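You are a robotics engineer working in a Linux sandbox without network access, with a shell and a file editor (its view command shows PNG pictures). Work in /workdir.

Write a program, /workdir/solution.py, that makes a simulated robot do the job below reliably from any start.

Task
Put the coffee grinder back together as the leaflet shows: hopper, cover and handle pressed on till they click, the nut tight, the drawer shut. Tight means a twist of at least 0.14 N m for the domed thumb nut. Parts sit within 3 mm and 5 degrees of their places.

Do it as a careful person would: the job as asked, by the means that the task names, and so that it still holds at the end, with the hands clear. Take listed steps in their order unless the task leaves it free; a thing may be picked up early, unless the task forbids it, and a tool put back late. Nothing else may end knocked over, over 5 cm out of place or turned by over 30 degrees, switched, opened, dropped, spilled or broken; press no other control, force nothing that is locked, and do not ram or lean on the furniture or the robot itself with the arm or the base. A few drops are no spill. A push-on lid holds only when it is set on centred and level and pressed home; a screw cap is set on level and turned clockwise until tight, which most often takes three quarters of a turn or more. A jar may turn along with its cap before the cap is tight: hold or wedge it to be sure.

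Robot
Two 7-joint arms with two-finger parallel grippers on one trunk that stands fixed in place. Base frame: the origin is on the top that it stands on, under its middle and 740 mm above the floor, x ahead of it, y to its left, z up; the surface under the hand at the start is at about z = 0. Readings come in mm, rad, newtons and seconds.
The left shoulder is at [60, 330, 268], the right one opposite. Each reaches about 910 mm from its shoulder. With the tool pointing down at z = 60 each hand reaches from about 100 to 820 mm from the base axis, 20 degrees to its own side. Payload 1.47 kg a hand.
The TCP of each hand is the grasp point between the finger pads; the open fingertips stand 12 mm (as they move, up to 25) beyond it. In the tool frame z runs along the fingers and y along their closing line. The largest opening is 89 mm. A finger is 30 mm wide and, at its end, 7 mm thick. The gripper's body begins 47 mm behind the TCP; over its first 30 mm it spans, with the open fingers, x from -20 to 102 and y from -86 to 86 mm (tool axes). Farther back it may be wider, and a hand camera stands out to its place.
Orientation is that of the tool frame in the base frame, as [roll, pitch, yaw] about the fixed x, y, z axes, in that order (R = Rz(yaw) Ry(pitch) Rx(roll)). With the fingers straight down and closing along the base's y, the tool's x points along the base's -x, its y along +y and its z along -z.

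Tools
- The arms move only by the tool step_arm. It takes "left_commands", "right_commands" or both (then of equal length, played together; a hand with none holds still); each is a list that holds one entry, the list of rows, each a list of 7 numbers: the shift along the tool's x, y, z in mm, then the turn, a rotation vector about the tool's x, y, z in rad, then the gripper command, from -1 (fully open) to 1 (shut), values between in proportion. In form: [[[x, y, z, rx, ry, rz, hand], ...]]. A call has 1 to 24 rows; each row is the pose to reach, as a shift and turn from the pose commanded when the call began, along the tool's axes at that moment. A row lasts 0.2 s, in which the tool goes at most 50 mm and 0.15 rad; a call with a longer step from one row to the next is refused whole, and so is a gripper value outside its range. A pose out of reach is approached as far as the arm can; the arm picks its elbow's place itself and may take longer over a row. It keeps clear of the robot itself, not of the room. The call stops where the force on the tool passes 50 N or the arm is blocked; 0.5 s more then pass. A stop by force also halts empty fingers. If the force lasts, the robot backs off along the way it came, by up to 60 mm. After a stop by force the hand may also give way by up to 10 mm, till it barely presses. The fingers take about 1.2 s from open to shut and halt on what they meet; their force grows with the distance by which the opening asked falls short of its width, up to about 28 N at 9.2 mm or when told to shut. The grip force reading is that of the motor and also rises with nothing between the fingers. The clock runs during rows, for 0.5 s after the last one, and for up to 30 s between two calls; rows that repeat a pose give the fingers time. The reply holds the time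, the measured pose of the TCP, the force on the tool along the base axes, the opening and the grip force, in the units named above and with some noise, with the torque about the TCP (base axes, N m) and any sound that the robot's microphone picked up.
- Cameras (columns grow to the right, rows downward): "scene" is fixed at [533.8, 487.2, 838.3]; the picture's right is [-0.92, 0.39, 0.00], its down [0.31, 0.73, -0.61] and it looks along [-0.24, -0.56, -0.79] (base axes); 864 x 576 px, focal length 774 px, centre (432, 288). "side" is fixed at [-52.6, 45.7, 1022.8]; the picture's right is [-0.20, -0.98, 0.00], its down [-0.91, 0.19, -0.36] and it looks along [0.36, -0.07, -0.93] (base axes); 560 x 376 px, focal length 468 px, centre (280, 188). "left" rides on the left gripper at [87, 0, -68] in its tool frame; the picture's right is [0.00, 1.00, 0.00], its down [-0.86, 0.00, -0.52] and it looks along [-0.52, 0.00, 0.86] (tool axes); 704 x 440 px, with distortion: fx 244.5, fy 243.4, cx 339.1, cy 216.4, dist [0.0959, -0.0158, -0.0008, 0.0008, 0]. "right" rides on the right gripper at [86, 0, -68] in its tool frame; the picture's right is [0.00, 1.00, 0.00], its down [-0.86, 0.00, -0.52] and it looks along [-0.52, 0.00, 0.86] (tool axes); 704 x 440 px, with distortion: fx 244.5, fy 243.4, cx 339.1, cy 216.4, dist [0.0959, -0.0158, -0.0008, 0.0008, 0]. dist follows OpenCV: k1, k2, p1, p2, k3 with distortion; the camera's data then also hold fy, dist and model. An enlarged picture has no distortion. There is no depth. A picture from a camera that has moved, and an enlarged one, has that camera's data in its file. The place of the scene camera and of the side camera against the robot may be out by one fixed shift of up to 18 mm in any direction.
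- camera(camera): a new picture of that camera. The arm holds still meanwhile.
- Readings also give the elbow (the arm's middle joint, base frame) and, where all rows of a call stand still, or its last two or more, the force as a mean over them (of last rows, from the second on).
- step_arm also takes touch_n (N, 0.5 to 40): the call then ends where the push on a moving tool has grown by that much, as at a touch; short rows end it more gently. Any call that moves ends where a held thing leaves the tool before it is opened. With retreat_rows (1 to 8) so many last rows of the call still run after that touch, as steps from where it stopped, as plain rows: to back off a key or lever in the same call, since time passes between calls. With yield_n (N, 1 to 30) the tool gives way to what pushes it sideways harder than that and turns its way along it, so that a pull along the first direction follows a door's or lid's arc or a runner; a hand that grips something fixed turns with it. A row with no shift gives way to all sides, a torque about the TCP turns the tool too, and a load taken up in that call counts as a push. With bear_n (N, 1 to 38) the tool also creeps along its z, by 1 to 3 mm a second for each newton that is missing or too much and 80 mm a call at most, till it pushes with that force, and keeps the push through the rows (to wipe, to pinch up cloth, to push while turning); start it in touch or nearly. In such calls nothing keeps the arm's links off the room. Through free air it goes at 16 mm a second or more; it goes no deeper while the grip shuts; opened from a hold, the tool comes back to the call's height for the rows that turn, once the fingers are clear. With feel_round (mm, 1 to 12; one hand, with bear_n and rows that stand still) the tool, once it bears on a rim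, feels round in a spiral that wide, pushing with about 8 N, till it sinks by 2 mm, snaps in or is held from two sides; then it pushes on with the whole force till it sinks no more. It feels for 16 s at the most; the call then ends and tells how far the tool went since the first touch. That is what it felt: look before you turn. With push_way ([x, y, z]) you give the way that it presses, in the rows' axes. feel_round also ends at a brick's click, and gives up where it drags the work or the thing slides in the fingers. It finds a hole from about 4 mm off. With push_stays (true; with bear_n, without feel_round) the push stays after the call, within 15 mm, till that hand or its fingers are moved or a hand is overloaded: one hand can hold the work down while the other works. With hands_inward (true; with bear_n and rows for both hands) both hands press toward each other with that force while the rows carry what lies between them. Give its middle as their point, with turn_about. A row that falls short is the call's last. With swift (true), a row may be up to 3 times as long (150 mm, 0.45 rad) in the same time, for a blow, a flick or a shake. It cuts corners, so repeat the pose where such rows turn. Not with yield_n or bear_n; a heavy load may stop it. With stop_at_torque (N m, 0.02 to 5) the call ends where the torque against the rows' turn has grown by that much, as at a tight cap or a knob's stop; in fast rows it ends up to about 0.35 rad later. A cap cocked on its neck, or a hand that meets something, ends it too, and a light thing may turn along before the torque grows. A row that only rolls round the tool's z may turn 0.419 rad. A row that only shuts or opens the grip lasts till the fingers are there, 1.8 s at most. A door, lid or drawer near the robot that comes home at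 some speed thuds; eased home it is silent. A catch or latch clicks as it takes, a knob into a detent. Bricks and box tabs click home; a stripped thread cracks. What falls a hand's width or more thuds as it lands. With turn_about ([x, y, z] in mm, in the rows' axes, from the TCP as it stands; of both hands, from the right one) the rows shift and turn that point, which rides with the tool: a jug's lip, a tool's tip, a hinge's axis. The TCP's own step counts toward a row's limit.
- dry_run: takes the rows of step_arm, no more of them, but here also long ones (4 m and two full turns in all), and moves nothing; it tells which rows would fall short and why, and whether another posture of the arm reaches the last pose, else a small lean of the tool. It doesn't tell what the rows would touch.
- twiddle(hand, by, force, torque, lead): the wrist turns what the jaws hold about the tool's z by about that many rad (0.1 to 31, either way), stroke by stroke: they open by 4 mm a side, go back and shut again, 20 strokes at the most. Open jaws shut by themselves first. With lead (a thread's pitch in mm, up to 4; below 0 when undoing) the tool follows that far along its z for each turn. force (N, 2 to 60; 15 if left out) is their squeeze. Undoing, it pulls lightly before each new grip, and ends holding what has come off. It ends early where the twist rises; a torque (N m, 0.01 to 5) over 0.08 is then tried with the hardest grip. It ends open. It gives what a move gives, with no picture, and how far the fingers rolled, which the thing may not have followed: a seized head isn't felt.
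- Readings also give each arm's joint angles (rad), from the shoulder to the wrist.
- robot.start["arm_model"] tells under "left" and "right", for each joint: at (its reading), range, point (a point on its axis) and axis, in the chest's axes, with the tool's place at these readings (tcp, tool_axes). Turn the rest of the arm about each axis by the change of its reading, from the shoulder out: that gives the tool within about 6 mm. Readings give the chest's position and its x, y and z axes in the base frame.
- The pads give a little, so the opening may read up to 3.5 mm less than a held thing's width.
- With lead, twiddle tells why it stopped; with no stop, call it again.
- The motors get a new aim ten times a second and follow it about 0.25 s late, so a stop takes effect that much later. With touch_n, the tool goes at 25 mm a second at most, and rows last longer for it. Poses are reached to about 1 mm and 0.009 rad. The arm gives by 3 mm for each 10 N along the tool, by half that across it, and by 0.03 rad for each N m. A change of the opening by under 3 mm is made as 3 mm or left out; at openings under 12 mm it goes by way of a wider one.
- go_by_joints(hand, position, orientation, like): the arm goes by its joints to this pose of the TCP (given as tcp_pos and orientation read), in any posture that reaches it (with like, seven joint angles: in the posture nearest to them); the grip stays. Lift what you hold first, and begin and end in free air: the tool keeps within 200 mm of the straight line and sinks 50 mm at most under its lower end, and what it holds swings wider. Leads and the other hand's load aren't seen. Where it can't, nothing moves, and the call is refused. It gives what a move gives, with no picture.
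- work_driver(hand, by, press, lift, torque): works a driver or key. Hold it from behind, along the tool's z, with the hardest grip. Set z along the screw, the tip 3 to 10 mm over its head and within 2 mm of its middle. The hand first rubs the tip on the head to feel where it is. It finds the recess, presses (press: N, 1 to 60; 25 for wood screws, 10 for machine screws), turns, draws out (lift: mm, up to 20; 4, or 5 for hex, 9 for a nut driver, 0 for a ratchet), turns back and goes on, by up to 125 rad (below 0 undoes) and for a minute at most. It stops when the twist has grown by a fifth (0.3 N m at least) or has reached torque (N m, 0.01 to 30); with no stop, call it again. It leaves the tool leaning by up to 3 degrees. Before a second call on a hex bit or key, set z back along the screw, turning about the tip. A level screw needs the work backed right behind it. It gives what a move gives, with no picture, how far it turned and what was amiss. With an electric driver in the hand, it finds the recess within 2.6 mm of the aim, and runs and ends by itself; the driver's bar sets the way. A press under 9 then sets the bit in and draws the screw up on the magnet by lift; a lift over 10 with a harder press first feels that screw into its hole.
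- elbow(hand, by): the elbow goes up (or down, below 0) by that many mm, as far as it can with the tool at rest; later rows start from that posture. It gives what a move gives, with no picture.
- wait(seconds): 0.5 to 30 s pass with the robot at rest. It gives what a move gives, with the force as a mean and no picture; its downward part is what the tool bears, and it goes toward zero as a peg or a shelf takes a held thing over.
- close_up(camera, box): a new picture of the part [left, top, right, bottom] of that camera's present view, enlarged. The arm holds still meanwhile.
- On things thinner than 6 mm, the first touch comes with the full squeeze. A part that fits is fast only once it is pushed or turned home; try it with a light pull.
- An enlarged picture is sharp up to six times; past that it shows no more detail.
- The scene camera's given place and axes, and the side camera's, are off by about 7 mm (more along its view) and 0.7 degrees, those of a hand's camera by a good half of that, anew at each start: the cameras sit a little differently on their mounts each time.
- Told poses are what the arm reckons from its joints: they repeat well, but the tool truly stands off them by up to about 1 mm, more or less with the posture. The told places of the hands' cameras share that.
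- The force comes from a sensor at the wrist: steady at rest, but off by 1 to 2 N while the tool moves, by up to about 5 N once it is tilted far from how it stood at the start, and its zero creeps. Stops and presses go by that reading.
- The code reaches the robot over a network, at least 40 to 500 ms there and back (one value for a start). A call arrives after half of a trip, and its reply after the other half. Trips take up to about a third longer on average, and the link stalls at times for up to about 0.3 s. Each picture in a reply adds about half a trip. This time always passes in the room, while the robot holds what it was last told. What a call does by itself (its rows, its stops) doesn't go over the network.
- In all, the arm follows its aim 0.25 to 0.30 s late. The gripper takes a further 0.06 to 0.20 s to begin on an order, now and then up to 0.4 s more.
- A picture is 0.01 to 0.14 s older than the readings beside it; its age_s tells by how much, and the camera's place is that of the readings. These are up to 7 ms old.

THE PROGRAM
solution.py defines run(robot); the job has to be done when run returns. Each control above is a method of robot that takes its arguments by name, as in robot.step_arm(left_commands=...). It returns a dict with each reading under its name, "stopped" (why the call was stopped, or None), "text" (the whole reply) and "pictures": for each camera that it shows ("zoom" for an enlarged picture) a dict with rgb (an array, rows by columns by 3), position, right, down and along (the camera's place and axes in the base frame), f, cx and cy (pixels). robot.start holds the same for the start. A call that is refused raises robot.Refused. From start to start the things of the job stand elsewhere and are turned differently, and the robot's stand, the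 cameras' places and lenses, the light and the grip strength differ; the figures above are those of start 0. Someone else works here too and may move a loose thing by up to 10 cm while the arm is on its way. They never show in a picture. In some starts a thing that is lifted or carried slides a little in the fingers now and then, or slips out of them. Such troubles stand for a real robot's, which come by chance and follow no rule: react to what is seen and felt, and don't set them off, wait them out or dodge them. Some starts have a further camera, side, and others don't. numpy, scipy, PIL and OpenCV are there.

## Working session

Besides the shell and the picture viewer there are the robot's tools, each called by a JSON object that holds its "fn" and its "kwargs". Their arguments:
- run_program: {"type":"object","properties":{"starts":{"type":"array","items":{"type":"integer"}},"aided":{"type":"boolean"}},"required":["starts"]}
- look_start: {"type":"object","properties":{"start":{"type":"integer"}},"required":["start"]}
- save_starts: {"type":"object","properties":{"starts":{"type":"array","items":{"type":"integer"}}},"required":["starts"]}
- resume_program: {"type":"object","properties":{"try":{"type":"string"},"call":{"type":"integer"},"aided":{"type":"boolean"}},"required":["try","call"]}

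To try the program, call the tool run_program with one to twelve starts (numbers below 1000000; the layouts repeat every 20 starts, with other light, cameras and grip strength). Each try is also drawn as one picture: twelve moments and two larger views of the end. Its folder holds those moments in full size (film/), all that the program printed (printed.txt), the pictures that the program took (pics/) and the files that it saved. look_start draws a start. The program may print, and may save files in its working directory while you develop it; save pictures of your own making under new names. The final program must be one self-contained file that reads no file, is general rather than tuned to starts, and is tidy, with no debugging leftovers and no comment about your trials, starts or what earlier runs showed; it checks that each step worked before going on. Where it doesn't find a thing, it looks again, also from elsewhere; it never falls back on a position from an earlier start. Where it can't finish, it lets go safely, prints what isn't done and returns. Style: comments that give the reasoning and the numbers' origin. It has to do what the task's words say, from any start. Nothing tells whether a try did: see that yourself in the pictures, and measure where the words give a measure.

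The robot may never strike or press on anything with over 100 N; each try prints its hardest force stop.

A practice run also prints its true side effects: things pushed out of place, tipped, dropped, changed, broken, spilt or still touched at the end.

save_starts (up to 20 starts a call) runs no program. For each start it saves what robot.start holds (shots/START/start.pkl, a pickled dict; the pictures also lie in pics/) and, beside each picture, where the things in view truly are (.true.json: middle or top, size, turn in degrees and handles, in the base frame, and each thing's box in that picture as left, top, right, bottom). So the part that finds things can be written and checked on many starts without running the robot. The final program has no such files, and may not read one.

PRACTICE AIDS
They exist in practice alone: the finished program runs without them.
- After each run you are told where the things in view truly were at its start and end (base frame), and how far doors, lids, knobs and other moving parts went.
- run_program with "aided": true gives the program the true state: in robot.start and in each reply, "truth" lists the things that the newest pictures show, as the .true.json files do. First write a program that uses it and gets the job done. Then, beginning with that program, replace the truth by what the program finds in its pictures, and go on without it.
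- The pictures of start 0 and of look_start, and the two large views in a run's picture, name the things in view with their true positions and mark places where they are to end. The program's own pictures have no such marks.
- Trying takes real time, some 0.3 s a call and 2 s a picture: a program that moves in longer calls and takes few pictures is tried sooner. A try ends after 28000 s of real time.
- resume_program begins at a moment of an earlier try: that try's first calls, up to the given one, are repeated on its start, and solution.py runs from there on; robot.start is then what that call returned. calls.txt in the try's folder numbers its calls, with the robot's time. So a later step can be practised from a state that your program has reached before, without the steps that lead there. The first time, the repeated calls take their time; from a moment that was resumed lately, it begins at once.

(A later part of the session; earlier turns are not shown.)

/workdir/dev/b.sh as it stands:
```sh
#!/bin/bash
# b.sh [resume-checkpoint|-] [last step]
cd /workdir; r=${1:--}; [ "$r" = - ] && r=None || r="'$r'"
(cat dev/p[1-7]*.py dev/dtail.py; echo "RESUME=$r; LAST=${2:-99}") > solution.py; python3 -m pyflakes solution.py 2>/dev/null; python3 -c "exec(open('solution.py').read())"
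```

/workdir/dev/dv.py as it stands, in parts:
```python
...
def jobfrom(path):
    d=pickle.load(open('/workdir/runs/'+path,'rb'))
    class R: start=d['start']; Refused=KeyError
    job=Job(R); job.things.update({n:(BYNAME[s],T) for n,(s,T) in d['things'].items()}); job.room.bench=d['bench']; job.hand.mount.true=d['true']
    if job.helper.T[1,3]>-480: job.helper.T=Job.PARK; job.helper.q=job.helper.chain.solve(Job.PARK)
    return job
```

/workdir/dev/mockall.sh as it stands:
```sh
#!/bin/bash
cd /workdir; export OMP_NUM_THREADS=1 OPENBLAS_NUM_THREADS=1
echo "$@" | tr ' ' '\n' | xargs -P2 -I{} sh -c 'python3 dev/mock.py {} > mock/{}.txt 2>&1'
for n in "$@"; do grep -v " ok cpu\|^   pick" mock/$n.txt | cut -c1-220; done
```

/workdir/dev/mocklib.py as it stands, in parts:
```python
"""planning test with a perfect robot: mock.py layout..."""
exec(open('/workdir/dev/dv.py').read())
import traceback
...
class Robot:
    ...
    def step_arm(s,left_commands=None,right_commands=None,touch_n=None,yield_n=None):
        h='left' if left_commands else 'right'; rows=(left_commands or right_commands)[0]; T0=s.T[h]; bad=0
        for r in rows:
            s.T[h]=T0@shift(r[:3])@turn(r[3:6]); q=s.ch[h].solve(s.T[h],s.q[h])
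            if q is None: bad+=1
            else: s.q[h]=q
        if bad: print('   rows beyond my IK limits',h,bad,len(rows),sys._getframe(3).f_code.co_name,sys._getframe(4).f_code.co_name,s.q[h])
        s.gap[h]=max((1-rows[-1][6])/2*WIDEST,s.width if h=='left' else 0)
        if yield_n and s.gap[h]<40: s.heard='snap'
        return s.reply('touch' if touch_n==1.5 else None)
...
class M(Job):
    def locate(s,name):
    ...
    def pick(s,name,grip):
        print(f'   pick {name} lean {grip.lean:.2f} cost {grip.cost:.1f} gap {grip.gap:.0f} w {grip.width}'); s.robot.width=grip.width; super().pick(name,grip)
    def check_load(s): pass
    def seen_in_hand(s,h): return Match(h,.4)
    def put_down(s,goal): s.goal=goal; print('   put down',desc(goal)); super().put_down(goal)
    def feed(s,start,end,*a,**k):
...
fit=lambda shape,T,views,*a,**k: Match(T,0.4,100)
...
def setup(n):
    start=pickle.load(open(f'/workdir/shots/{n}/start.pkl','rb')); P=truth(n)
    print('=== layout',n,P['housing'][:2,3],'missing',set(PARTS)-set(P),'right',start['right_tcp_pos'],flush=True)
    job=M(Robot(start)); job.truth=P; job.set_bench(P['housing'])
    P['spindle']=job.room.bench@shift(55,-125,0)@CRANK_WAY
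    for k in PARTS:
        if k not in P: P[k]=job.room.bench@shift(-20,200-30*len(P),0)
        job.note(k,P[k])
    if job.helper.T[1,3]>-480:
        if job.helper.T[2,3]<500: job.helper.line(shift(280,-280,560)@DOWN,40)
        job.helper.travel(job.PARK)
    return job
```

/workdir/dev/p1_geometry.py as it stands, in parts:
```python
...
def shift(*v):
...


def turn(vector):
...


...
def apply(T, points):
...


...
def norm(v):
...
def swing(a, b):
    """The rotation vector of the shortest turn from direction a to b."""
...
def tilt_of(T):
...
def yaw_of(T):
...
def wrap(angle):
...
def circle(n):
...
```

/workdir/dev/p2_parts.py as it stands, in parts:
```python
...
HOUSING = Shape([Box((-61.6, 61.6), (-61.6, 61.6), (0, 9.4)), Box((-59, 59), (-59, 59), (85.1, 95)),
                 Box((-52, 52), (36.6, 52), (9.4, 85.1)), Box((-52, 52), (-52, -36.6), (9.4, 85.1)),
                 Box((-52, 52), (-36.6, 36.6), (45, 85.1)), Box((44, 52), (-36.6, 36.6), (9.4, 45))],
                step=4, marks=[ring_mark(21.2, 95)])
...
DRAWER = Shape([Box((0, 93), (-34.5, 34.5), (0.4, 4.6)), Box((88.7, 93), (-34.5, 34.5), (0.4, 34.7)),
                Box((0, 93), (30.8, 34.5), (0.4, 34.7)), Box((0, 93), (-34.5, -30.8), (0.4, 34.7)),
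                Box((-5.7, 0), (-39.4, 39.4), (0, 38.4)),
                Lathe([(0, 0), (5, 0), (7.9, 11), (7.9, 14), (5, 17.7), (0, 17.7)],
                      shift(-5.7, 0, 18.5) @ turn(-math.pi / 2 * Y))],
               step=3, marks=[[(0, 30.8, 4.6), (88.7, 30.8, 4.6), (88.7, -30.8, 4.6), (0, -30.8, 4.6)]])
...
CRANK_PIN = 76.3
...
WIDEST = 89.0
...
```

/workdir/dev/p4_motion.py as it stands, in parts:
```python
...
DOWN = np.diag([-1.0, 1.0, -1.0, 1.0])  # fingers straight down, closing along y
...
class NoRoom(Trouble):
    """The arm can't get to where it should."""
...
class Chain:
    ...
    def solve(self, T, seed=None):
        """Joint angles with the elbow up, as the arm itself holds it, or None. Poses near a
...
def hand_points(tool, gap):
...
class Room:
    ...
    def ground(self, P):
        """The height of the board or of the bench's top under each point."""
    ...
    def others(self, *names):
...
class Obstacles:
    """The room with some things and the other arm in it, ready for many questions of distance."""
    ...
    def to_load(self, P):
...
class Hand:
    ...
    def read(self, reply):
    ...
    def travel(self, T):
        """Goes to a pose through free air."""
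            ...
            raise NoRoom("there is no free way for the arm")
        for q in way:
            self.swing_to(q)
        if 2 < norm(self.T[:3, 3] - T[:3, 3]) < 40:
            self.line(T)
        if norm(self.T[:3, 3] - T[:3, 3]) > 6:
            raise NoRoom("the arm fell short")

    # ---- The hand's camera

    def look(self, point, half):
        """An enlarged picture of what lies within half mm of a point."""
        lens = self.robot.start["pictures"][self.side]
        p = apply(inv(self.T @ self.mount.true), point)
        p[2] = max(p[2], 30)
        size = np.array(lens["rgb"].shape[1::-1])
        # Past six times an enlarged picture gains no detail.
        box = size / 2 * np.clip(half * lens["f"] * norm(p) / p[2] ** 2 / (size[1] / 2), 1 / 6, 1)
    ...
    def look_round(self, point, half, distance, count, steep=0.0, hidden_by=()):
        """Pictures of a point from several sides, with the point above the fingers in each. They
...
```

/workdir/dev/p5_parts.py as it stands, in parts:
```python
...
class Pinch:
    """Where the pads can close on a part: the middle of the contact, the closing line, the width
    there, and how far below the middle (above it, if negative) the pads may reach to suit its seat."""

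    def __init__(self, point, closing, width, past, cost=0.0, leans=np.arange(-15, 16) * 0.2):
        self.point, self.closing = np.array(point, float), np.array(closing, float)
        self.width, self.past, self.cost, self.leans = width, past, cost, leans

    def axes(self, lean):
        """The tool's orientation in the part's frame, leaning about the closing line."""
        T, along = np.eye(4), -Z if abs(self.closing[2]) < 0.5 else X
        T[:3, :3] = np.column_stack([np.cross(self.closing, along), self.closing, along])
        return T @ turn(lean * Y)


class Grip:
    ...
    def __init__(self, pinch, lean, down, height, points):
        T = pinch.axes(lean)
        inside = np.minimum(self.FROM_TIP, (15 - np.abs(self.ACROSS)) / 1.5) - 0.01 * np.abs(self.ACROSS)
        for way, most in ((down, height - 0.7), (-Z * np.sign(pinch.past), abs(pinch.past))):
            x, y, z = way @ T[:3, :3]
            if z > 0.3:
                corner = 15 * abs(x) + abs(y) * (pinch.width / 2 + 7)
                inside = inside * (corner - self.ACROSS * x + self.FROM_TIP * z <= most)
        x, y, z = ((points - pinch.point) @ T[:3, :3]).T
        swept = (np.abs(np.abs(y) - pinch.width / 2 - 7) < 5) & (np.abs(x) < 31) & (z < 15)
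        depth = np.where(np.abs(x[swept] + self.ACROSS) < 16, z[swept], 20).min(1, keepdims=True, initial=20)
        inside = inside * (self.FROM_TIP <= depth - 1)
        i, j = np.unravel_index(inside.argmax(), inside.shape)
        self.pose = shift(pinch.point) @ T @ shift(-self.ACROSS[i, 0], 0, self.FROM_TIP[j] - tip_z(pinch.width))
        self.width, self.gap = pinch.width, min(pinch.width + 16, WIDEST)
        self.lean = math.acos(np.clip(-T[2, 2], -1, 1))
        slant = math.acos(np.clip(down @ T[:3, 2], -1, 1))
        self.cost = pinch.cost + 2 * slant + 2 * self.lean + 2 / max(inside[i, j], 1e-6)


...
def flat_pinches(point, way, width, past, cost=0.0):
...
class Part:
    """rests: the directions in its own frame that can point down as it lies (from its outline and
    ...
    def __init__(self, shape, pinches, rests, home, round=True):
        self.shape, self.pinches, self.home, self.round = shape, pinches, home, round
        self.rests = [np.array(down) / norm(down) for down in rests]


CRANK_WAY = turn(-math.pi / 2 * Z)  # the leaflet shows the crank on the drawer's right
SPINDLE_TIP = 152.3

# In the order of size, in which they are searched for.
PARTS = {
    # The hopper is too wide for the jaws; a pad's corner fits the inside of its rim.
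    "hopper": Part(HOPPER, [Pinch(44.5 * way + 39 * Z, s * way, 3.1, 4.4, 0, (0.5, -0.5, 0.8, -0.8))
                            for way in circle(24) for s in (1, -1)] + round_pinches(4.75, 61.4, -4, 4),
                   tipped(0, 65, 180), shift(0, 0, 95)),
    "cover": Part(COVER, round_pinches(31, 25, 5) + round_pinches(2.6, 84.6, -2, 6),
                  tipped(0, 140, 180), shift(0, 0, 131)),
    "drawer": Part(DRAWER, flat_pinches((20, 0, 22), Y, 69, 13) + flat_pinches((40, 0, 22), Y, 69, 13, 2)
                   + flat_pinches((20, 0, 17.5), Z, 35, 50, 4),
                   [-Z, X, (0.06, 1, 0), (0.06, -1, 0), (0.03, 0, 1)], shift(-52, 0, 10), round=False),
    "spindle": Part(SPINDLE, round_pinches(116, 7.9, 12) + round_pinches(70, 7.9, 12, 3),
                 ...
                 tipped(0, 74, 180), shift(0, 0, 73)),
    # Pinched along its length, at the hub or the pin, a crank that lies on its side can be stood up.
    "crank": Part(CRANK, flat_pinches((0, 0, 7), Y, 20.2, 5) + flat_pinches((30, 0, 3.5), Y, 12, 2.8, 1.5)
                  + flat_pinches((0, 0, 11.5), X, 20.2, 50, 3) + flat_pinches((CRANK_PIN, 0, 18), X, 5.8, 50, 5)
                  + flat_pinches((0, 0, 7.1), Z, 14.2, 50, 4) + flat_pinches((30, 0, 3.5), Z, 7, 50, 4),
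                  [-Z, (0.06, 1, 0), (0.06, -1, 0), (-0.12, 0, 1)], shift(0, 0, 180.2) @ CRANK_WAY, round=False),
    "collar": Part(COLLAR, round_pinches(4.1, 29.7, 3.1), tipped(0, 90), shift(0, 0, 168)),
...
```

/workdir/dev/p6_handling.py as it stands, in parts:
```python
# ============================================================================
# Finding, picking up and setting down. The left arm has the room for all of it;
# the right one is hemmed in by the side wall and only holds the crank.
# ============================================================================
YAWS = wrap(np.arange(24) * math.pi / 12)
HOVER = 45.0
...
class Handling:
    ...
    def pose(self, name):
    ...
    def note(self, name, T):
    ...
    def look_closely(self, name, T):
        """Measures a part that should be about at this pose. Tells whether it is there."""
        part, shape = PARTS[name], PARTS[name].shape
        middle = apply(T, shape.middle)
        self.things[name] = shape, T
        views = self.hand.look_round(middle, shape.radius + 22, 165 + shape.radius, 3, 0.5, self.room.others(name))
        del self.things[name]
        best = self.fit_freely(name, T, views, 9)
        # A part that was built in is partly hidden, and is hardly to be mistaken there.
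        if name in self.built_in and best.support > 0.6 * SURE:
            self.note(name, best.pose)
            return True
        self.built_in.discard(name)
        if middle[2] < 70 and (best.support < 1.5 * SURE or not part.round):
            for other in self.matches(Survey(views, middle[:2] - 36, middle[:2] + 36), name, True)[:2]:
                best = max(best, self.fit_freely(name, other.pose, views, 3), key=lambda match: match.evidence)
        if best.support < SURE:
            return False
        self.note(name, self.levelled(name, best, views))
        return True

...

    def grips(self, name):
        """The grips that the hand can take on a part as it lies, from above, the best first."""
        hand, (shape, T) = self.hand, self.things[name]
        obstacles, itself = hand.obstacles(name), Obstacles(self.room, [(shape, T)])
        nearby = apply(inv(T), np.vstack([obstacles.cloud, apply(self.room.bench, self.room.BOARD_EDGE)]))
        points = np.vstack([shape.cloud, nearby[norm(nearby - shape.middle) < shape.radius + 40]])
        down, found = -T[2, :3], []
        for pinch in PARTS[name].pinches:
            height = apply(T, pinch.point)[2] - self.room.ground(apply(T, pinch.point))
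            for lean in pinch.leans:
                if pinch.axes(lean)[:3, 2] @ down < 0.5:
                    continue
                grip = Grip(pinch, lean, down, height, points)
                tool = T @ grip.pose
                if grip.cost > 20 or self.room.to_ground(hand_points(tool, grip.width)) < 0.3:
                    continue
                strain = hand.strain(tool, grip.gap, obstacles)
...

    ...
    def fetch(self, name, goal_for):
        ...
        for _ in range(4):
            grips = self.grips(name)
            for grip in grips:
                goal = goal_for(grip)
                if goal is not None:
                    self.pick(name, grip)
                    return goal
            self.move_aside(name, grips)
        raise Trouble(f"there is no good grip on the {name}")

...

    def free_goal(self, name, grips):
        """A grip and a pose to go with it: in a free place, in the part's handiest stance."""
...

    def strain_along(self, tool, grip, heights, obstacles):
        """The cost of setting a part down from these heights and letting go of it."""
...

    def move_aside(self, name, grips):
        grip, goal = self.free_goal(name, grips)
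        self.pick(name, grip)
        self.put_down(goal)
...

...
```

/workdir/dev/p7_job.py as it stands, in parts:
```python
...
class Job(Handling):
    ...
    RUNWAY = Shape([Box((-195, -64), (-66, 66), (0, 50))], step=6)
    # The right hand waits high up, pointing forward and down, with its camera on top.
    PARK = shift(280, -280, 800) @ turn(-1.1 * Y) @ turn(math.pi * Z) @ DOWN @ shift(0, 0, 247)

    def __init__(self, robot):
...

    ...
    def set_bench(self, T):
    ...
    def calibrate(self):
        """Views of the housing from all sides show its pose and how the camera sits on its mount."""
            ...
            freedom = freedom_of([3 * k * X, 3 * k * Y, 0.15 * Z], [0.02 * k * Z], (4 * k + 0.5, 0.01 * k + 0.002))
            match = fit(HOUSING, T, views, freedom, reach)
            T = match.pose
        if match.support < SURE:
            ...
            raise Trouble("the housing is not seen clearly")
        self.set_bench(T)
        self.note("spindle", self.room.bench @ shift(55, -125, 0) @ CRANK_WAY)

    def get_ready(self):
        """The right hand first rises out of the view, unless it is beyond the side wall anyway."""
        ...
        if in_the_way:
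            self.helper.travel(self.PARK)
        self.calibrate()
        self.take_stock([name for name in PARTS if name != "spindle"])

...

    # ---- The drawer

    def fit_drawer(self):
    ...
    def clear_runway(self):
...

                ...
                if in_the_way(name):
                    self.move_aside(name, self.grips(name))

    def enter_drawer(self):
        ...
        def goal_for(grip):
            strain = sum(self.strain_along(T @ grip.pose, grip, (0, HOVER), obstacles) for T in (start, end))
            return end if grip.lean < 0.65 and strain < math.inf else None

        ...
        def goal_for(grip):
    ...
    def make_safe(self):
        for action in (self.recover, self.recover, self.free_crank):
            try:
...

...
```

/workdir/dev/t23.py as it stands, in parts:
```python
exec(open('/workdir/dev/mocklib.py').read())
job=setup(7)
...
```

```bash
cd /workdir; python3 - <<'E'
def sub(p,old,new):
    s=open(p).read(); assert s.count(old)==1,(p,old,s.count(old)); open(p,'w').write(s.replace(old,new))
p='dev/p5_parts.py'
sub(p,'''    "drawer": Part(DRAWER, flat_pinches((20, 0, 22), Y, 69, 13) + flat_pinches((40, 0, 22), Y, 69, 13, 2)
                   + flat_pinches((20, 0, 17.5), Z, 35, 50, 4),
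''','''    # Where there is no room to span the drawer, it is first moved by one of its walls.
    "drawer": Part(DRAWER, flat_pinches((20, 0, 22), Y, 69, 13) + flat_pinches((40, 0, 22), Y, 69, 13, 2)
                   + flat_pinches((20, 0, 17.5), Z, 35, 50, 4) + flat_pinches((90.85, 0, 24), X, 4.3, 13, 5)
                   + flat_pinches((40, 32.65, 24), Y, 3.7, 13, 5) + flat_pinches((40, -32.65, 24), Y, 3.7, 13, 5),
''')
p='dev/p4_motion.py'
sub(p,'''    # ---- The hand's camera
''','''    def park(self):
        """The hand waits high up, pointing forward and down, with its camera on top."""
        wrist = shift(280, -280 * self.chain.mirror, 800)
        self.travel(wrist @ turn(-1.1 * Y) @ turn(math.pi * Z) @ DOWN @ shift(0, 0, 247))

    # ---- The hand's camera
''')
p='dev/p6_handling.py'
s=open(p).read()
a=s.index('    def free_goal('); b=s.index('    def strain_along(')
s=s[:a]+'''    def free_places(self, name, taken):
        """Level places with room round them. The arm has most freedom on the board's left half."""
        radius = PARTS[name].shape.radius
        places = np.array([(x, y, 0.0) for x in range(-260, 90, 20) for y in range(-200, 300, 20)])
        from_best = norm(places - (-110, 120, 0))
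        places = apply(self.room.bench, places)
        places[:, 2] = self.room.ground(places)
        level = np.ptp(self.room.ground(places[:, None] + circle(12) * (0.8 * radius + 8)), axis=1) == 0
        room = np.minimum(taken.tree.query(places + 10 * Z)[0] - radius, 45)
        kept = []
        for place in places[level][np.argsort((0.06 * from_best - room)[level])]:
            if len(kept) < 12 and all(norm(place - other) > 45 for other in kept):
                kept.append(place)
        return kept

    def free_goals(self, name, grips):
        """Grips and poses to go with them: in free places, in the part's handiest stances first."""
        part, obstacles = PARTS[name], self.hand.obstacles(name)
        taken = Obstacles(self.room, self.room.others(name) + (self.keep_free if name != "drawer" else []))
        for rest, place in itertools.product(part.rests, self.free_places(name, taken)):
            stances = [(grip, part.stance(rest, grip)) for grip in grips]
            stances = [(grip, stance) for grip, stance in stances if stance is not None][:6]
            found = []
            for yaw in YAWS[::2]:
                for grip, stance in stances:
                    goal = shift(place) @ turn(yaw * Z) @ stance
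                    if taken.to_load(apply(goal, part.shape.cloud[::3])) < 10:
                        break
                    # A part that has to be left lying shows its top to the arm, for the next grip.
                    cost = 3 * (1 - goal[:3, 2] @ (-0.6, 0.8, 0))
                    if not part.round and rest is part.rests[0]:
                        cost = 0.5 * abs(wrap(yaw - yaw_of(part.home)))
                    cost += grip.cost + self.strain_along(goal @ grip.pose, grip, (0, HOVER), obstacles)
                    if cost < math.inf:
                        found.append((cost, grip, goal))
                        break
            for _, grip, goal in sorted(found, key=lambda f: f[0])[:2 if part.round else 6]:
                yield grip, goal

    def free_goal(self, name, grips, goal_for=None):
        """The first of these from which the part can be taken to its seat, or else be stood up."""
        part, best = PARTS[name], None
        for grip, goal in itertools.islice(self.free_goals(name, grips), 18):
            then = self.grips(name, goal) if goal_for else []
            if tilt_of(goal) < 0.5:
                if not goal_for or any(goal_for(other) is not None for other in then):
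                    return grip, goal
            elif any(part.stance(part.rests[0], other) is not None for other in then):
                return grip, goal
            best = best or (grip, goal)
        if not best:
            raise NoRoom(f"there is no way to move the {name} to a free place")
        return best

'''+s[b:]
open(p,'w').write(s)
sub(p,'''    def grips(self, name):
        """The grips that the hand can take on a part as it lies, from above, the best first."""
        hand, (shape, T) = self.hand, self.things[name]
''','''    def grips(self, name, T):
        """The grips that the hand can take on a part at this pose, from above, the best first."""
        hand, shape = self.hand, PARTS[name].shape
''')
sub(p,'''            grips = self.grips(name)
            for grip in grips:
                goal = goal_for(grip)
                if goal is not None:
                    self.pick(name, grip)
                    return goal
            self.move_aside(name, grips)
''','''            for grip in self.grips(name, self.pose(name)):
                goal = goal_for(grip)
                if goal is not None:
                    self.pick(name, grip)
                    return goal
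            self.move_aside(name, goal_for)
''')
sub(p,'''    def move_aside(self, name, grips):
        grip, goal = self.free_goal(name, grips)
''','''    def move_aside(self, name, goal_for=None):
        grip, goal = self.free_goal(name, self.grips(name, self.pose(name)), goal_for)
''')
sub(p,'''# Finding, picking up and setting down. The left arm has the room for all of it;
# the right one is hemmed in by the side wall and only holds the crank.''','''# Finding, picking up and setting down. The left arm has the room for it; the
# right one is hemmed in by the side wall and only helps out.''')
p='dev/p5_parts.py'
sub(p,'''        self.rests = [np.array(down) / norm(down) for down in rests]
''','''        self.rests = [np.array(down) / norm(down) for down in rests]

    def stance(self, rest, grip):
        """Its pose on this rest, over the origin, or None if the grip can't set it down like that."""
        side = np.cross(Z, grip.pose[:3, 1])
        downs = [rest[2] * Z + s * rest[0] * side for s in (1, -1)] if self.round else [rest]
        down = max(downs, key=lambda d: d @ grip.pose[:3, 2])
        if down @ grip.pose[:3, 2] < 0.5:
            return None
        T = turn(swing(down, -Z)) @ shift(-self.shape.middle)
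        T = shift(-apply(T, self.shape.cloud)[:, 2].min() * Z) @ T
        return T if hand_points(T @ grip.pose, grip.width)[:, 2].min() > 0.3 else None
''')
p='dev/p7_job.py'
sub(p,'''    # The right hand waits high up, pointing forward and down, with its camera on top.
    PARK = shift(280, -280, 800) @ turn(-1.1 * Y) @ turn(math.pi * Z) @ DOWN @ shift(0, 0, 247)
''','')
sub(p,'''            self.helper.travel(self.PARK)
        self.calibrate()
''','''            self.helper.park()
        self.set_bench(self.calibrate())
        self.note("spindle", self.room.bench @ shift(55, -125, 0) @ CRANK_WAY)
''')
sub(p,'''            match = fit(HOUSING, T, views, freedom, reach)
''','''            match = fit(HOUSING, T, views, freedom, reach, self.room.others("housing", "fixtures"))
''')
sub(p,'''        self.set_bench(T)
        self.note("spindle", self.room.bench @ shift(55, -125, 0) @ CRANK_WAY)

    def get_ready''','''        return T

    def get_ready''')
sub(p,"self.move_aside(name, self.grips(name))","self.move_aside(name)")
sub(p,"            self.helper.travel(self.PARK)\n","            self.helper.park()\n")
sub(p,"return end if grip.lean < 0.65 and strain < math.inf else None","return end if grip.width == 69 and grip.lean < 0.65 and strain < math.inf else None")
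sub(p,'''    # ---- The drawer
''','''    # ---- The right hand brings over what the left one can't get at

    def move_aside(self, name, goal_for=None):
        try:
            super().move_aside(name, goal_for)
        except NoRoom:
            if self.held:
                raise
            self.work_with("right")
            self.calibrate()
            self.locate(name)
            super().move_aside(name)
            self.work_with("left")
            self.locate(name)

    def work_with(self, side):
        if self.hand.side != side:
            self.hand, self.helper = self.helper, self.hand
            self.helper.park()

    # ---- The drawer
''')
sub(p,"for action in (self.recover, self.recover, self.free_crank):",'for action in (self.recover, self.recover, lambda: self.work_with("left"), self.free_crank):')
for p in ('dev/mock.py','dev/mocklib.py'):
    sub(p,"job.helper.travel(job.PARK)","job.helper.park()")
    sub(p,"    def check_load(s): pass\n","    def check_load(s): pass\n    def calibrate(s): print('   calibrate',s.hand.side,len(s.hand.look_round(apply(s.pose('housing'),HOUSING.middle),90,240,6,steep=0.5)))\n")
    sub(p,"s.width if h=='left' else 0","s.width")
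    sub(p,"pick {name} lean","pick {name} {s.hand.side} lean")
sub('dev/dv.py',"if job.helper.T[1,3]>-480: job.helper.T=Job.PARK; job.helper.q=job.helper.chain.solve(Job.PARK)","if job.helper.T[1,3]>-480: job.helper.T=shift(280, -280, 800) @ turn(-1.1 * Y) @ turn(math.pi * Z) @ DOWN @ shift(0, 0, 247); job.helper.q=job.helper.chain.solve(job.helper.T)")
E
dev/mockall.sh 1 9 13 7 2 11 >/dev/null; for n in 1 9 13 7 2 11; do cat mock/$n.txt | grep -v "beyond my" | cut -c1-200; done
```

```text
=== layout 1 [ 370. -105.] missing set() right [320.7, -391.0, 357.2]
   random route right 2 0s park
   pick hopper left lean 0.50 cost 3.1 gap 19 w 3.1
   put down [109.99 154.99   0.  ] yaw -120.00 tilt 0.00
   pick drawer left lean 0.00 cost 6.0 gap 20 w 3.7
   put down [ 199.86 -187.6    10.  ] yaw -30.00 tilt 0.00
   pick drawer left lean 0.00 cost 0.9 gap 85 w 69
 drawer ok cpu 19 calls 89
   pick ring left lean 0.40 cost 3.4 gap 68 w 52.2
 burr ring ok cpu 5 calls 22
   pick spindle left lean 0.00 cost 0.5 gap 24 w 7.9
 spindle ok cpu 6 calls 23
   pick hopper left lean 0.50 cost 3.2 gap 19 w 3.1
 hopper ok cpu 6 calls 50
   pick cover left lean 0.00 cost 0.6 gap 41 w 25
 cover ok cpu 7 calls 47
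   pick collar left lean 0.20 cost 2.2 gap 46 w 29.7
 collar ok cpu 4 calls 28
   pick washer left lean 0.00 cost 2.8 gap 38 w 22.1
 washer ok cpu 4 calls 28
   pick crank left lean 0.40 cost 2.5 gap 36 w 20.2
 crank ok cpu 3 calls 27
   pick nut left lean 0.80 cost 5.9 gap 38 w 21.6
   put down [250.02  14.97  10.  ] yaw -60.00 tilt 0.00
   pick nut left lean 0.00 cost 0.8 gap 38 w 21.6
 nut ok cpu 13 calls 83
   pick handle left lean 0.00 cost 0.6 gap 45 w 29
 handle ok cpu 9 calls 48
 last check ok cpu 0 calls 2
=== layout 9 [ 370. -105.] missing set() right [186.8, -711.0, 267.5]
   pick cover left lean 0.00 cost 0.8 gap 41 w 25
   put down [250.  55.  10.] yaw -120.00 tilt 0.00
   pick drawer left lean 0.60 cost 8.3 gap 20 w 4.3
   put down [372.6   85.14  10.  ] yaw -60.00 tilt 0.00
   pick drawer left lean 0.00 cost 0.9 gap 85 w 69
 drawer ok cpu 36 calls 85
   pick ring left lean 0.40 cost 3.4 gap 68 w 52.2
 burr ring ok cpu 5 calls 24
   pick spindle left lean 0.00 cost 0.5 gap 24 w 7.9
 spindle ok cpu 6 calls 23
   pick hopper left lean 0.50 cost 3.1 gap 19 w 3.1
 hopper ok cpu 6 calls 46
   pick cover left lean 0.00 cost 0.7 gap 41 w 25
 cover ok cpu 8 calls 46
   pick collar left lean 0.20 cost 2.2 gap 46 w 29.7
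 collar ok cpu 4 calls 27
   pick washer left lean 0.00 cost 2.4 gap 38 w 22.1
 washer ok cpu 4 calls 28
   pick crank left lean 0.00 cost 1.5 gap 36 w 20.2
 crank ok cpu 3 calls 30
   pick nut left lean 0.40 cost 2.9 gap 38 w 21.6
   random route right 9 4s hold_crank
 nut ok cpu 10 calls 70
   pick handle left lean 0.00 cost 0.9 gap 45 w 29
 handle ok cpu 10 calls 46
   random route left 4 0s finish
 last check ok cpu 0 calls 4
=== layout 13 [ 370. -105.] missing set() right [390.2, -364.1, 317.6]
   random route right 3 0s park
   pick cover left lean 0.00 cost 0.7 gap 41 w 25
   put down [270.  55.  10.] yaw -90.00 tilt 0.00
   pick drawer left lean 0.20 cost 2.1 gap 85 w 69
   put down [ 199.86 -247.6    10.  ] yaw -30.00 tilt 0.00
   pick drawer left lean 0.00 cost 1.0 gap 85 w 69
 drawer ok cpu 26 calls 101
   pick ring left lean 0.40 cost 3.7 gap 68 w 52.2
 burr ring ok cpu 6 calls 23
   pick spindle left lean 0.00 cost 0.5 gap 24 w 7.9
 spindle ok cpu 6 calls 23
   pick hopper left lean 0.50 cost 3.1 gap 19 w 3.1
 hopper ok cpu 7 calls 45
   pick cover left lean 0.00 cost 0.7 gap 41 w 25
 cover ok cpu 9 calls 47
   pick collar left lean 0.20 cost 2.2 gap 46 w 29.7
 collar ok cpu 5 calls 27
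   pick washer left lean 0.00 cost 2.4 gap 38 w 22.1
 washer ok cpu 5 calls 29
   pick crank left lean 0.00 cost 1.3 gap 36 w 20.2
 crank ok cpu 4 calls 31
   pick nut left lean 0.40 cost 3.6 gap 38 w 21.6
   random route left 4 0s go_over
   random route left 2 0s lower_in
 nut ok cpu 19 calls 63
   pick handle left lean 0.40 cost 2.2 gap 45 w 29
 handle ok cpu 12 calls 49
 last check ok cpu 0 calls 2
=== layout 7 [420. -55.] missing set() right [314.8, -339.2, 334.0]
   random route right 3 0s park
   pick ring left lean 0.00 cost 1.3 gap 68 w 52.2
   put down [420. 105.  10.] yaw -120.00 tilt 0.00
   pick drawer left lean 0.00 cost 0.9 gap 85 w 69
 drawer ok cpu 29 calls 68
   pick ring left lean 0.00 cost 1.1 gap 68 w 52.2
 burr ring ok cpu 10 calls 22
   pick spindle left lean 0.00 cost 0.5 gap 24 w 7.9
 spindle ok cpu 6 calls 23
   pick hopper left lean 0.50 cost 3.2 gap 19 w 3.1
 hopper ok cpu 6 calls 43
   pick cover left lean 0.00 cost 0.7 gap 41 w 25
 cover ok cpu 8 calls 45
   pick collar left lean 0.00 cost 1.4 gap 46 w 29.7
 collar ok cpu 5 calls 27
   pick washer left lean 0.00 cost 2.7 gap 38 w 22.1
 washer ok cpu 4 calls 29
   pick crank left lean 0.60 cost 6.9 gap 36 w 20.2
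 crank ok cpu 3 calls 27
   calibrate right 6
   pick nut right lean 0.00 cost 1.7 gap 38 w 21.6
   put down [300.    64.96  10.  ] yaw -90.00 tilt 0.00
   pick nut left lean 0.00 cost 0.8 gap 38 w 21.6
 nut ok cpu 15 calls 107
   pick handle left lean 0.40 cost 2.2 gap 45 w 29
 handle ok cpu 12 calls 46
 last check ok cpu 0 calls 2
=== layout 2 [420. -55.] missing set() right [211.9, -581.1, 308.1]
   pick ring left lean 0.00 cost 1.1 gap 68 w 52.2
   put down [400. 225.   0.] yaw -180.00 tilt 0.00
   pick drawer left lean 0.00 cost 0.9 gap 85 w 69
 drawer ok cpu 17 calls 68
   pick ring left lean 0.00 cost 1.4 gap 68 w 52.2
 burr ring ok cpu 7 calls 24
   pick spindle left lean 0.00 cost 0.5 gap 24 w 7.9
 spindle ok cpu 6 calls 23
   pick hopper left lean 0.50 cost 3.2 gap 19 w 3.1
 hopper ok cpu 5 calls 43
   pick cover left lean 0.00 cost 0.6 gap 41 w 25
 cover ok cpu 8 calls 46
   pick collar left lean 0.00 cost 1.3 gap 46 w 29.7
 collar ok cpu 5 calls 27
   pick washer left lean 0.00 cost 2.4 gap 38 w 22.1
 washer ok cpu 5 calls 29
   pick crank left lean 1.57 cost 10.0 gap 15 w 7
   put down [329.61  87.48  21.04] yaw 56.57 tilt 90.00
   pick crank left lean 1.57 cost 8.2 gap 23 w 7
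   put down [122.48  95.39  11.04] yaw -33.43 tilt 90.00
   pick crank left lean 0.60 cost 11.9 gap 22 w 5.8
 crank ok cpu 30 calls 75
   random route left 2 0s look_round
   pick nut left lean 0.40 cost 3.2 gap 38 w 21.6
   random route left 5 1s go_over
   random route left 3 1s lower_in
   random route right 8 8s hold_crank
 nut ok cpu 24 calls 69
   pick handle left lean 0.00 cost 0.4 gap 45 w 29
 handle ok cpu 13 calls 46
 last check ok cpu 0 calls 2
=== layout 11 [420. -55.] missing set() right [317.9, -229.2, 375.6]
   random route right 2 0s park
   pick drawer left lean 0.00 cost 0.6 gap 85 w 69
 drawer ok cpu 16 calls 42
   pick ring left lean 1.40 cost 4.0 gap 68 w 52.2
   put down [303.98  50.14  29.14] yaw 149.19 tilt 74.00
   pick ring left lean 1.00 cost 5.8 gap 68 w 52.2
   put down [300.  65.  10.] yaw -150.00 tilt 0.00
   pick ring left lean 0.00 cost 1.1 gap 68 w 52.2
 burr ring ok cpu 27 calls 64
   pick spindle left lean 0.00 cost 0.5 gap 24 w 7.9
 spindle ok cpu 6 calls 23
   pick hopper left lean 0.50 cost 3.1 gap 19 w 3.1
 hopper ok cpu 6 calls 44
   pick cover left lean 0.00 cost 1.3 gap 41 w 25
 cover ok cpu 7 calls 44
   pick collar left lean 0.00 cost 1.3 gap 46 w 29.7
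 collar ok cpu 5 calls 27
   pick washer left lean 0.00 cost 2.4 gap 38 w 22.1
 washer ok cpu 5 calls 27
   pick crank left lean 0.00 cost 1.2 gap 36 w 20.2
 crank ok cpu 4 calls 30
   pick nut left lean 0.40 cost 3.3 gap 38 w 21.6
 nut ok cpu 5 calls 63
   pick handle left lean 0.20 cost 1.9 gap 45 w 29
 handle ok cpu 20 calls 47
 last check ok cpu 0 calls 2
```

```bash
cd /workdir; python3 - <<'E'
def sub(p,old,new):
    s=open(p).read(); assert s.count(old)==1,(p,old,s.count(old)); open(p,'w').write(s.replace(old,new))
p='dev/p5_parts.py'
sub(p,'''    # Pinched along its length, at the hub or the pin, a crank that lies on its side can be stood up.
''','''    # Pinched along its length, at an upper corner of its hub, a crank on its side can be stood up.
''')
sub(p,'''                  + flat_pinches((0, 0, 11.5), X, 20.2, 50, 3) + flat_pinches((CRANK_PIN, 0, 18), X, 5.8, 50, 5)
                  + flat_pinches((0, 0, 7.1), Z, 14.2, 50, 4) + flat_pinches((30, 0, 3.5), Z, 7, 50, 4),
''','''                  + flat_pinches((0, 0, 11.5), X, 20.2, 11, 3) + flat_pinches((CRANK_PIN, 0, 18), X, 5.8, 50, 7)
                  + flat_pinches((0, 6.8, 11), X, 20.2, 10.3, 5) + flat_pinches((0, -6.8, 11), X, 20.2, 10.3, 5)
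                  + flat_pinches((0, 0, 7.1), Z, 14.2, 50, 5) + flat_pinches((30, 0, 3.5), Z, 7, 50, 5),
''')
sub(p,"flat_pinches((20, 0, 17.5), Z, 35, 50, 4)","flat_pinches((20, 0, 17.5), Z, 35, 50, 5)")
sub(p,'''there, and how far below the middle (above it, if negative) the pads may reach to suit its seat."""''',
'''there, and how far below the middle (above it, if negative) the pads may reach to suit its seat.
    Those with a cost of 5 or more are makeshifts, good enough only to move the part."""''')
sub(p,"        self.width, self.gap = pinch.width, min(pinch.width + 16, WIDEST)\n","        self.width, self.gap, self.makeshift = pinch.width, min(pinch.width + 16, WIDEST), pinch.cost >= 5\n")
p='dev/p6_handling.py'
sub(p,"                goal = goal_for(grip)\n","                goal = None if grip.makeshift else goal_for(grip)\n")
sub(p,"any(goal_for(other) is not None for other in then)","any(not other.makeshift and goal_for(other) is not None for other in then)")
sub('dev/p7_job.py',"grip.width == 69 and ","")
E
dev/mockall.sh 2 7 >/dev/null; for n in 2 7; do cat mock/$n.txt | grep -v "beyond my" | grep -A8 "washer ok"| cut -c1-200; done
```

```text
 washer ok cpu 5 calls 29
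   pick crank left lean 1.40 cost 9.8 gap 36 w 20.2
   put down [349.76  87.31  21.04] yaw 86.57 tilt 90.00
   pick crank left lean 0.80 cost 11.4 gap 36 w 20.2
   put down [340.   87.9  10. ] yaw 90.00 tilt 0.00
   pick crank left lean 0.00 cost 1.0 gap 36 w 20.2
 crank ok cpu 12 calls 72
   pick nut left lean 0.40 cost 3.2 gap 38 w 21.6
   random route left 4 1s go_over
 washer ok cpu 4 calls 29
   pick crank left lean 0.60 cost 6.9 gap 36 w 20.2
 crank ok cpu 3 calls 27
   calibrate right 6
   pick nut right lean 0.00 cost 1.7 gap 38 w 21.6
   put down [300.    64.96  10.  ] yaw -90.00 tilt 0.00
   pick nut left lean 0.00 cost 0.8 gap 38 w 21.6
 nut ok cpu 13 calls 107
   pick handle left lean 0.40 cost 2.2 gap 45 w 29
```

```bash
cd /workdir; dev/b.sh -
```

```text
(no output)
```

{"fn": "run_program", "kwargs": {"starts": [29,27], "aided": true}}

```text
start 29: the program ran to its end; ended at 2031 s after 1375 calls; force stops 0; side effects: none; picture: runs/041_start29/film.png
truly, at the start (base frame, mm): grounds drawer middle [212.0, -352.0, 28.0], turned -136.0 degrees; burr ring middle [172.0, 152.0, 16.0], turned -123.0 degrees; burr spindle middle [425.0, -230.0, 86.0], turned -90.0 degrees; knurled collar middle [425.0, -300.0, 20.0], turned -90.0 degrees; fibre washer middle [365.0, -300.0, 20.0], turned -90.0 degrees; grinder crank middle [312.0, -240.0, 22.0], turned 178.0 degrees; bean hopper middle [337.0, 167.0, 22.0], turned 28.0 degrees; hopper cover middle [183.0, -144.0, 29.0], turned -176.0 degrees; domed thumb nut middle [352.0, -394.0, 10.0], turned -146.0 degrees; crank handle middle [152.0, -60.0, 17.0], turned 53.0 degrees; blue hand towel middle [158.0, -538.0, 585.0], its own corners [[285.0, -536.0, 433.0], [48.0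, -539.0, 445.0], [23.0, -544.0, 456.0], [293.0, -546.0, 461.0]], 6% lying open; grinder housing middle [370.0, -105.0, 58.0], turned -90.0 degrees; coffee grinder leaflet middle [585.0, -256.0, 133.0], turned -88.0 degrees; coffee grinder work board middle [315.0, -105.0, 21.0], turned -90.0 degrees
truly, at the end (base frame, mm): grounds drawer middle [352.0, -103.0, 39.0], turned -90.0 degrees; burr ring middle [368.0, -104.0, 99.0], turned -94.0 degrees; burr spindle middle [368.0, -103.0, 139.0], turned -91.0 degrees; knurled collar middle [369.0, -103.0, 182.0], turned -61.0 degrees; fibre washer middle [369.0, -103.0, 189.0], turned -151.0 degrees; grinder crank middle [251.0, 34.0, 22.0], turned -90.0 degrees; bean hopper middle [369.0, -104.0, 127.0], turned -15.0 degrees; hopper cover middle [369.0, -104.0, 160.0], turned -176.0 degrees; domed thumb nut middle [352.0, -394.0, 10.0], turned -146.0 degrees; crank handle middle [152.0, -59.0, 17.0], turned 55.0 degrees; grinder housing middle [369.0, -104.0, 58.0], turned -90.0 degrees; coffee grinder work board middle [313.0, -102.0, 21.0], turned -90.0 degrees; blue hand towel middle [158.0, -538.0, 585.0], its own corners [[285.0, -536.0, 433.0], [48.0, -538.0, 445.0], [23.0, -544.0, 456.0], [293.0, -546.0, 461.0]], 6% lying open; little blue t-shirt middle [436.0, 383.0, 35.0], its own corners (two of the hem, then the upper outer ends) [[361.0, 385.0, 2.0], [427.0, 390.0, 1.0], [489.0, 292.0, 1.0], [378.0, 465.0, 1.0]], the middle of its top edge [525.0, 360.0, 2.0], 21% lying open
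t0
[1230 1854s]  fit see_spindle spindle 0.13 e8 [ 372.4 -104.7  139.9] y-90.9 t1.4 moved [1.7 0.9 0.7] 1.5deg TRUE [368.0, -103.0, 139.0] y-91.0 t0
[1230 1854s] spindle tip [3.32 1.79 0.  ] [ 370.6 -105.6   63.8] y-91.3 t1.4 TRUE [368.0, -103.0, 139.0] y-91.0 t0
[1230 1854s] pick crank lean 0.00 cost 0.8 gap 36 w 20.2 [ 0.    0.   26.98]
[1236 1865s]  fit pick crank 0.41 e75 [250.   33.9  22. ] y-89.9 t0.0 moved [0.  0.1 0. ] 0.1deg TRUE [251.0, 34.0, 22.0] y-90.0 t0
[1248 1879s]  fit seen_in_hand crank 0.46 e59 [249.7  33.7  22.3] y-89.7 t0.4 moved [-0.4 -0.   0.4] 0.6deg TRUE [250.0, 34.0, 22.0] y-90.0 t0
[1249 1881s]  gap 20.0
[1253 1886s]  fit seen_in_hand crank 0.46 e60 [ 373.3 -140.7  251.5] y-91.3 t1.0 moved [-0.   0.   0.9] 1.0deg TRUE [374.0, -140.0, 251.0] y-91.0 t1
[1253 1886s]  load [0.2 0.  0.3] y0.0 t0.9 20.0 TRUE [374.0, -140.0, 251.0] y-91.0 t1
[1254 1888s]   force [ 374.4 -103.6  265. ] [-0.4  0.  -0.9]
[1260 1895s]   force [ 373.5 -104.1  241.4] [-0.3  0.   0.4]
[1267 1904s]   force [ 374.3 -105.   241.6] [-0.5 -0.1  0.1]
[1274 1912s]   force [ 373.6 -102.2  241.3] [-0.2 -0.4  0.3]
[1281 1920s]   force [ 374.7 -104.   241.6] [-0.4 -0.1  0.3]
[1288 1929s]   force [ 374.2 -104.7  241.5] [-0.5  0.   0.3]
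[1295 1937s]   force [ 373.9 -105.5  241.4] [-0.5 -0.1  0.3]
[1302 1946s]   force [ 373.7 -102.   241.6] [-0.3 -0.2  0.2]
[1309 1954s]   force [ 373.1 -104.8  241.3] [-0.5 -0.1  0.2]
[1314 1960s]   force [ 374.8 -103.5  241.5] [-0.5 -0.2  0.4]
[1321 1968s]   force [ 374.3 -104.4  241.3] [-0.2 -0.3  0.2]
[1328 1976s]   force [ 373.  -103.2  241.5] [-0.2 -0.3  0.3]
[1335 1985s]   force [ 373.8 -106.3  241.3] [-0.5 -0.3  0.2]
[1342 1993s]   force [ 374.2 -102.2  241.4] [-0.7  0.1  0.3]
[1349 2002s]   force [ 372.5 -104.6  241.3] [-0.6  0.   0.3]
[1356 2010s]   force [ 375.7 -104.9  241.3] [-0.5  0.1  0.1]
Trying again: the crank does not go in
[1359 2014s] put_down [250.6  71.5  10. ] y-90.0 t0.0
[1363 2020s]  fit seen_in_hand crank 0.47 e61 [250.1  34.3  67.3] y-90.1 t1.3 moved [-0.5  0.   0.8] 0.1deg TRUE [251.0, 35.0, 67.0] y-90.0 t1
[1363 2020s]  load [0.2 0.  0.3] y0.0 t0.9 20.0 TRUE [251.0, 35.0, 67.0] y-90.0 t1
[1371 2031s]   peek housing [369.0, -104.0, 58.0] y-90.0 t0 | hopper [369.0, -104.0, 127.0] y-15.0 t0 | cover [369.0, -104.0, 160.0] y-176.0 t0 | spindle [368.0, -103.0, 139.0] y-91.0 t0 | crank [251.0, 34.0, 22.0] y-90.0 t0 | nut [352.0, -394.0, 10.0] y-146.0 t0 | handle [152.0, -59.0, 17.0] y55.0 t0
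[1371 2031s] NOT DONE crank

start 27: the program ran to its end; ended at 952 s after 474 calls; force stops 3, the hardest at 74 N; side effects: none; picture: runs/041_start27/film.png
truly, at the start (base frame, mm): grounds drawer middle [243.0, -288.0, 29.0], turned 134.0 degrees; burr ring middle [279.0, -48.0, 26.0], turned 119.0 degrees; burr spindle middle [475.0, -180.0, 86.0], turned -90.0 degrees; knurled collar middle [475.0, -250.0, 20.0], turned -90.0 degrees; fibre washer middle [439.0, -258.0, 12.0], turned -91.0 degrees; grinder crank middle [389.0, -271.0, 24.0], turned -112.0 degrees; bean hopper middle [516.0, 180.0, 27.0], turned -87.0 degrees; hopper cover middle [297.0, 112.0, 29.0], turned 81.0 degrees; domed thumb nut middle [502.0, -309.0, 10.0], turned -59.0 degrees; crank handle middle [248.0, 229.0, 17.0], turned -38.0 degrees; grinder housing middle [420.0, -55.0, 58.0], turned -90.0 degrees; coffee grinder work board middle [365.0, -55.0, 21.0], turned -90.0 degrees; coffee grinder leaflet middle [630.0, -220.0, 133.0], turned -90.0 degrees
truly, at the end (base frame, mm): grounds drawer middle [404.0, -55.0, 39.0], turned -90.0 degrees; burr ring middle [420.0, -56.0, 99.0], turned -140.0 degrees; burr spindle middle [416.0, -59.0, 139.0], turned -90.0 degrees; knurled collar middle [475.0, -250.0, 20.0], turned -90.0 degrees; fibre washer middle [439.0, -258.0, 12.0], turned -91.0 degrees; grinder crank middle [389.0, -271.0, 24.0], turned -112.0 degrees; bean hopper middle [421.0, -55.0, 128.0], turned -11.0 degrees; hopper cover middle [297.0, 112.0, 29.0], turned 81.0 degrees; domed thumb nut middle [502.0, -309.0, 10.0], turned -59.0 degrees; crank handle middle [248.0, 229.0, 17.0], turned -38.0 degrees; grinder housing middle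 [421.0, -55.0, 58.0], turned -90.0 degrees; coffee grinder work board middle [365.0, -55.0, 21.0], turned -90.0 degrees; coffee grinder leaflet middle [630.0, -220.0, 133.0], turned -90.0 degrees
7.] t1) (0.09 e-1 [ 103. -360.   11.] t11) (0.08 e-2 [ 374. -180.   19.] t7)
[411 827s]  fit look_closely hopper 0.31 e171 [422.2 -55.8 127.6] y75.1 t0.4 moved [ 0.2 -0.4  0.5] 0.5deg TRUE [421.0, -55.0, 128.0] y-11.0 t0
[415 834s] STOP step_arm stopped in row 2 (left hand): the force on the tool passed its limit at 73 N (the readings are from after the stop); the commanded pose is now the measured one
Trying again: stopped in row 2 (left hand): the force on the tool passed its limit at 73 N (the readings are from after the stop); the commanded pose is now the measured one
[418 838s]   peek housing [421.0, -55.0, 58.0] y-90.0 t0 | hopper [421.0, -55.0, 128.0] y-11.0 t0 | cover [297.0, 112.0, 29.0] y81.0 t0 | spindle [416.0, -59.0, 139.0] y-90.0 t6 | crank [389.0, -271.0, 24.0] y-112.0 t41 | nut [502.0, -309.0, 10.0] y-59.0 t0 | handle [248.0, 229.0, 17.0] y-38.0 t0
[460 908s]  matches cover False (0.49 e60 [298. 112.  27.] t1) (0.05 e-7 [251. 226.  19.] t3) (0.04 e-9 [561. -53.  18.] t5)
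[460 908s]  matches crank False (0.22 e32 [ 386. -268.   23.] t4) (0.09 e-2 [ 196. -429.   12.] t13) (0.08 e-2 [ 254. -298.   16.] t8)
[460 908s]  matches collar False (0.52 e60 [ 477. -251.   19.] t2) (0.14 e6 [ 506. -306.    6.] t8) (0.09 e-1 [ 437. -260.   16.] t12)
[460 908s]  matches handle False (0.63 e54 [248. 230.  16.] t1) (0.17 e4 [ 481. -178.   24.] t8) (0.10 e-0 [ 418. -260.   25.] t5)
[460 908s]  matches washer False (0.54 e49 [ 440. -259.   11.] t1) (0.20 e11 [ 504. -309.    0.] t14) (0.05 e-4 [ 181. -108.   -1.] t11)
[460 908s]  matches nut False (0.41 e31 [ 504. -310.    7.] t2) (0.11 e1 [ 105. -356.    8.] t4) (0.10 e0 [ 115. -326.    1.] t11)
[467 940s]  fit look_closely hopper 0.30 e167 [422.2 -55.8 127.4] y75.1 t0.4 moved [-0.   0.  -0.1] 0.1deg TRUE [421.0, -55.0, 128.0] y-11.0 t0
[471 948s] STOP step_arm stopped in row 2 (left hand): the force on the tool passed its limit at 60 N (the readings are from after the stop); the commanded pose is now the measured one
Trying again: stopped in row 2 (left hand): the force on the tool passed its limit at 60 N (the readings are from after the stop); the commanded pose is now the measured one
[474 952s]   peek housing [421.0, -55.0, 58.0] y-90.0 t0 | hopper [421.0, -55.0, 128.0] y-11.0 t0 | cover [297.0, 112.0, 29.0] y81.0 t0 | spindle [416.0, -59.0, 139.0] y-90.0 t6 | crank [389.0, -271.0, 24.0] y-112.0 t41 | nut [502.0, -309.0, 10.0] y-59.0 t0 | handle [248.0, 229.0, 17.0] y-38.0 t0
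[474 952s] NOT DONE hopper
```

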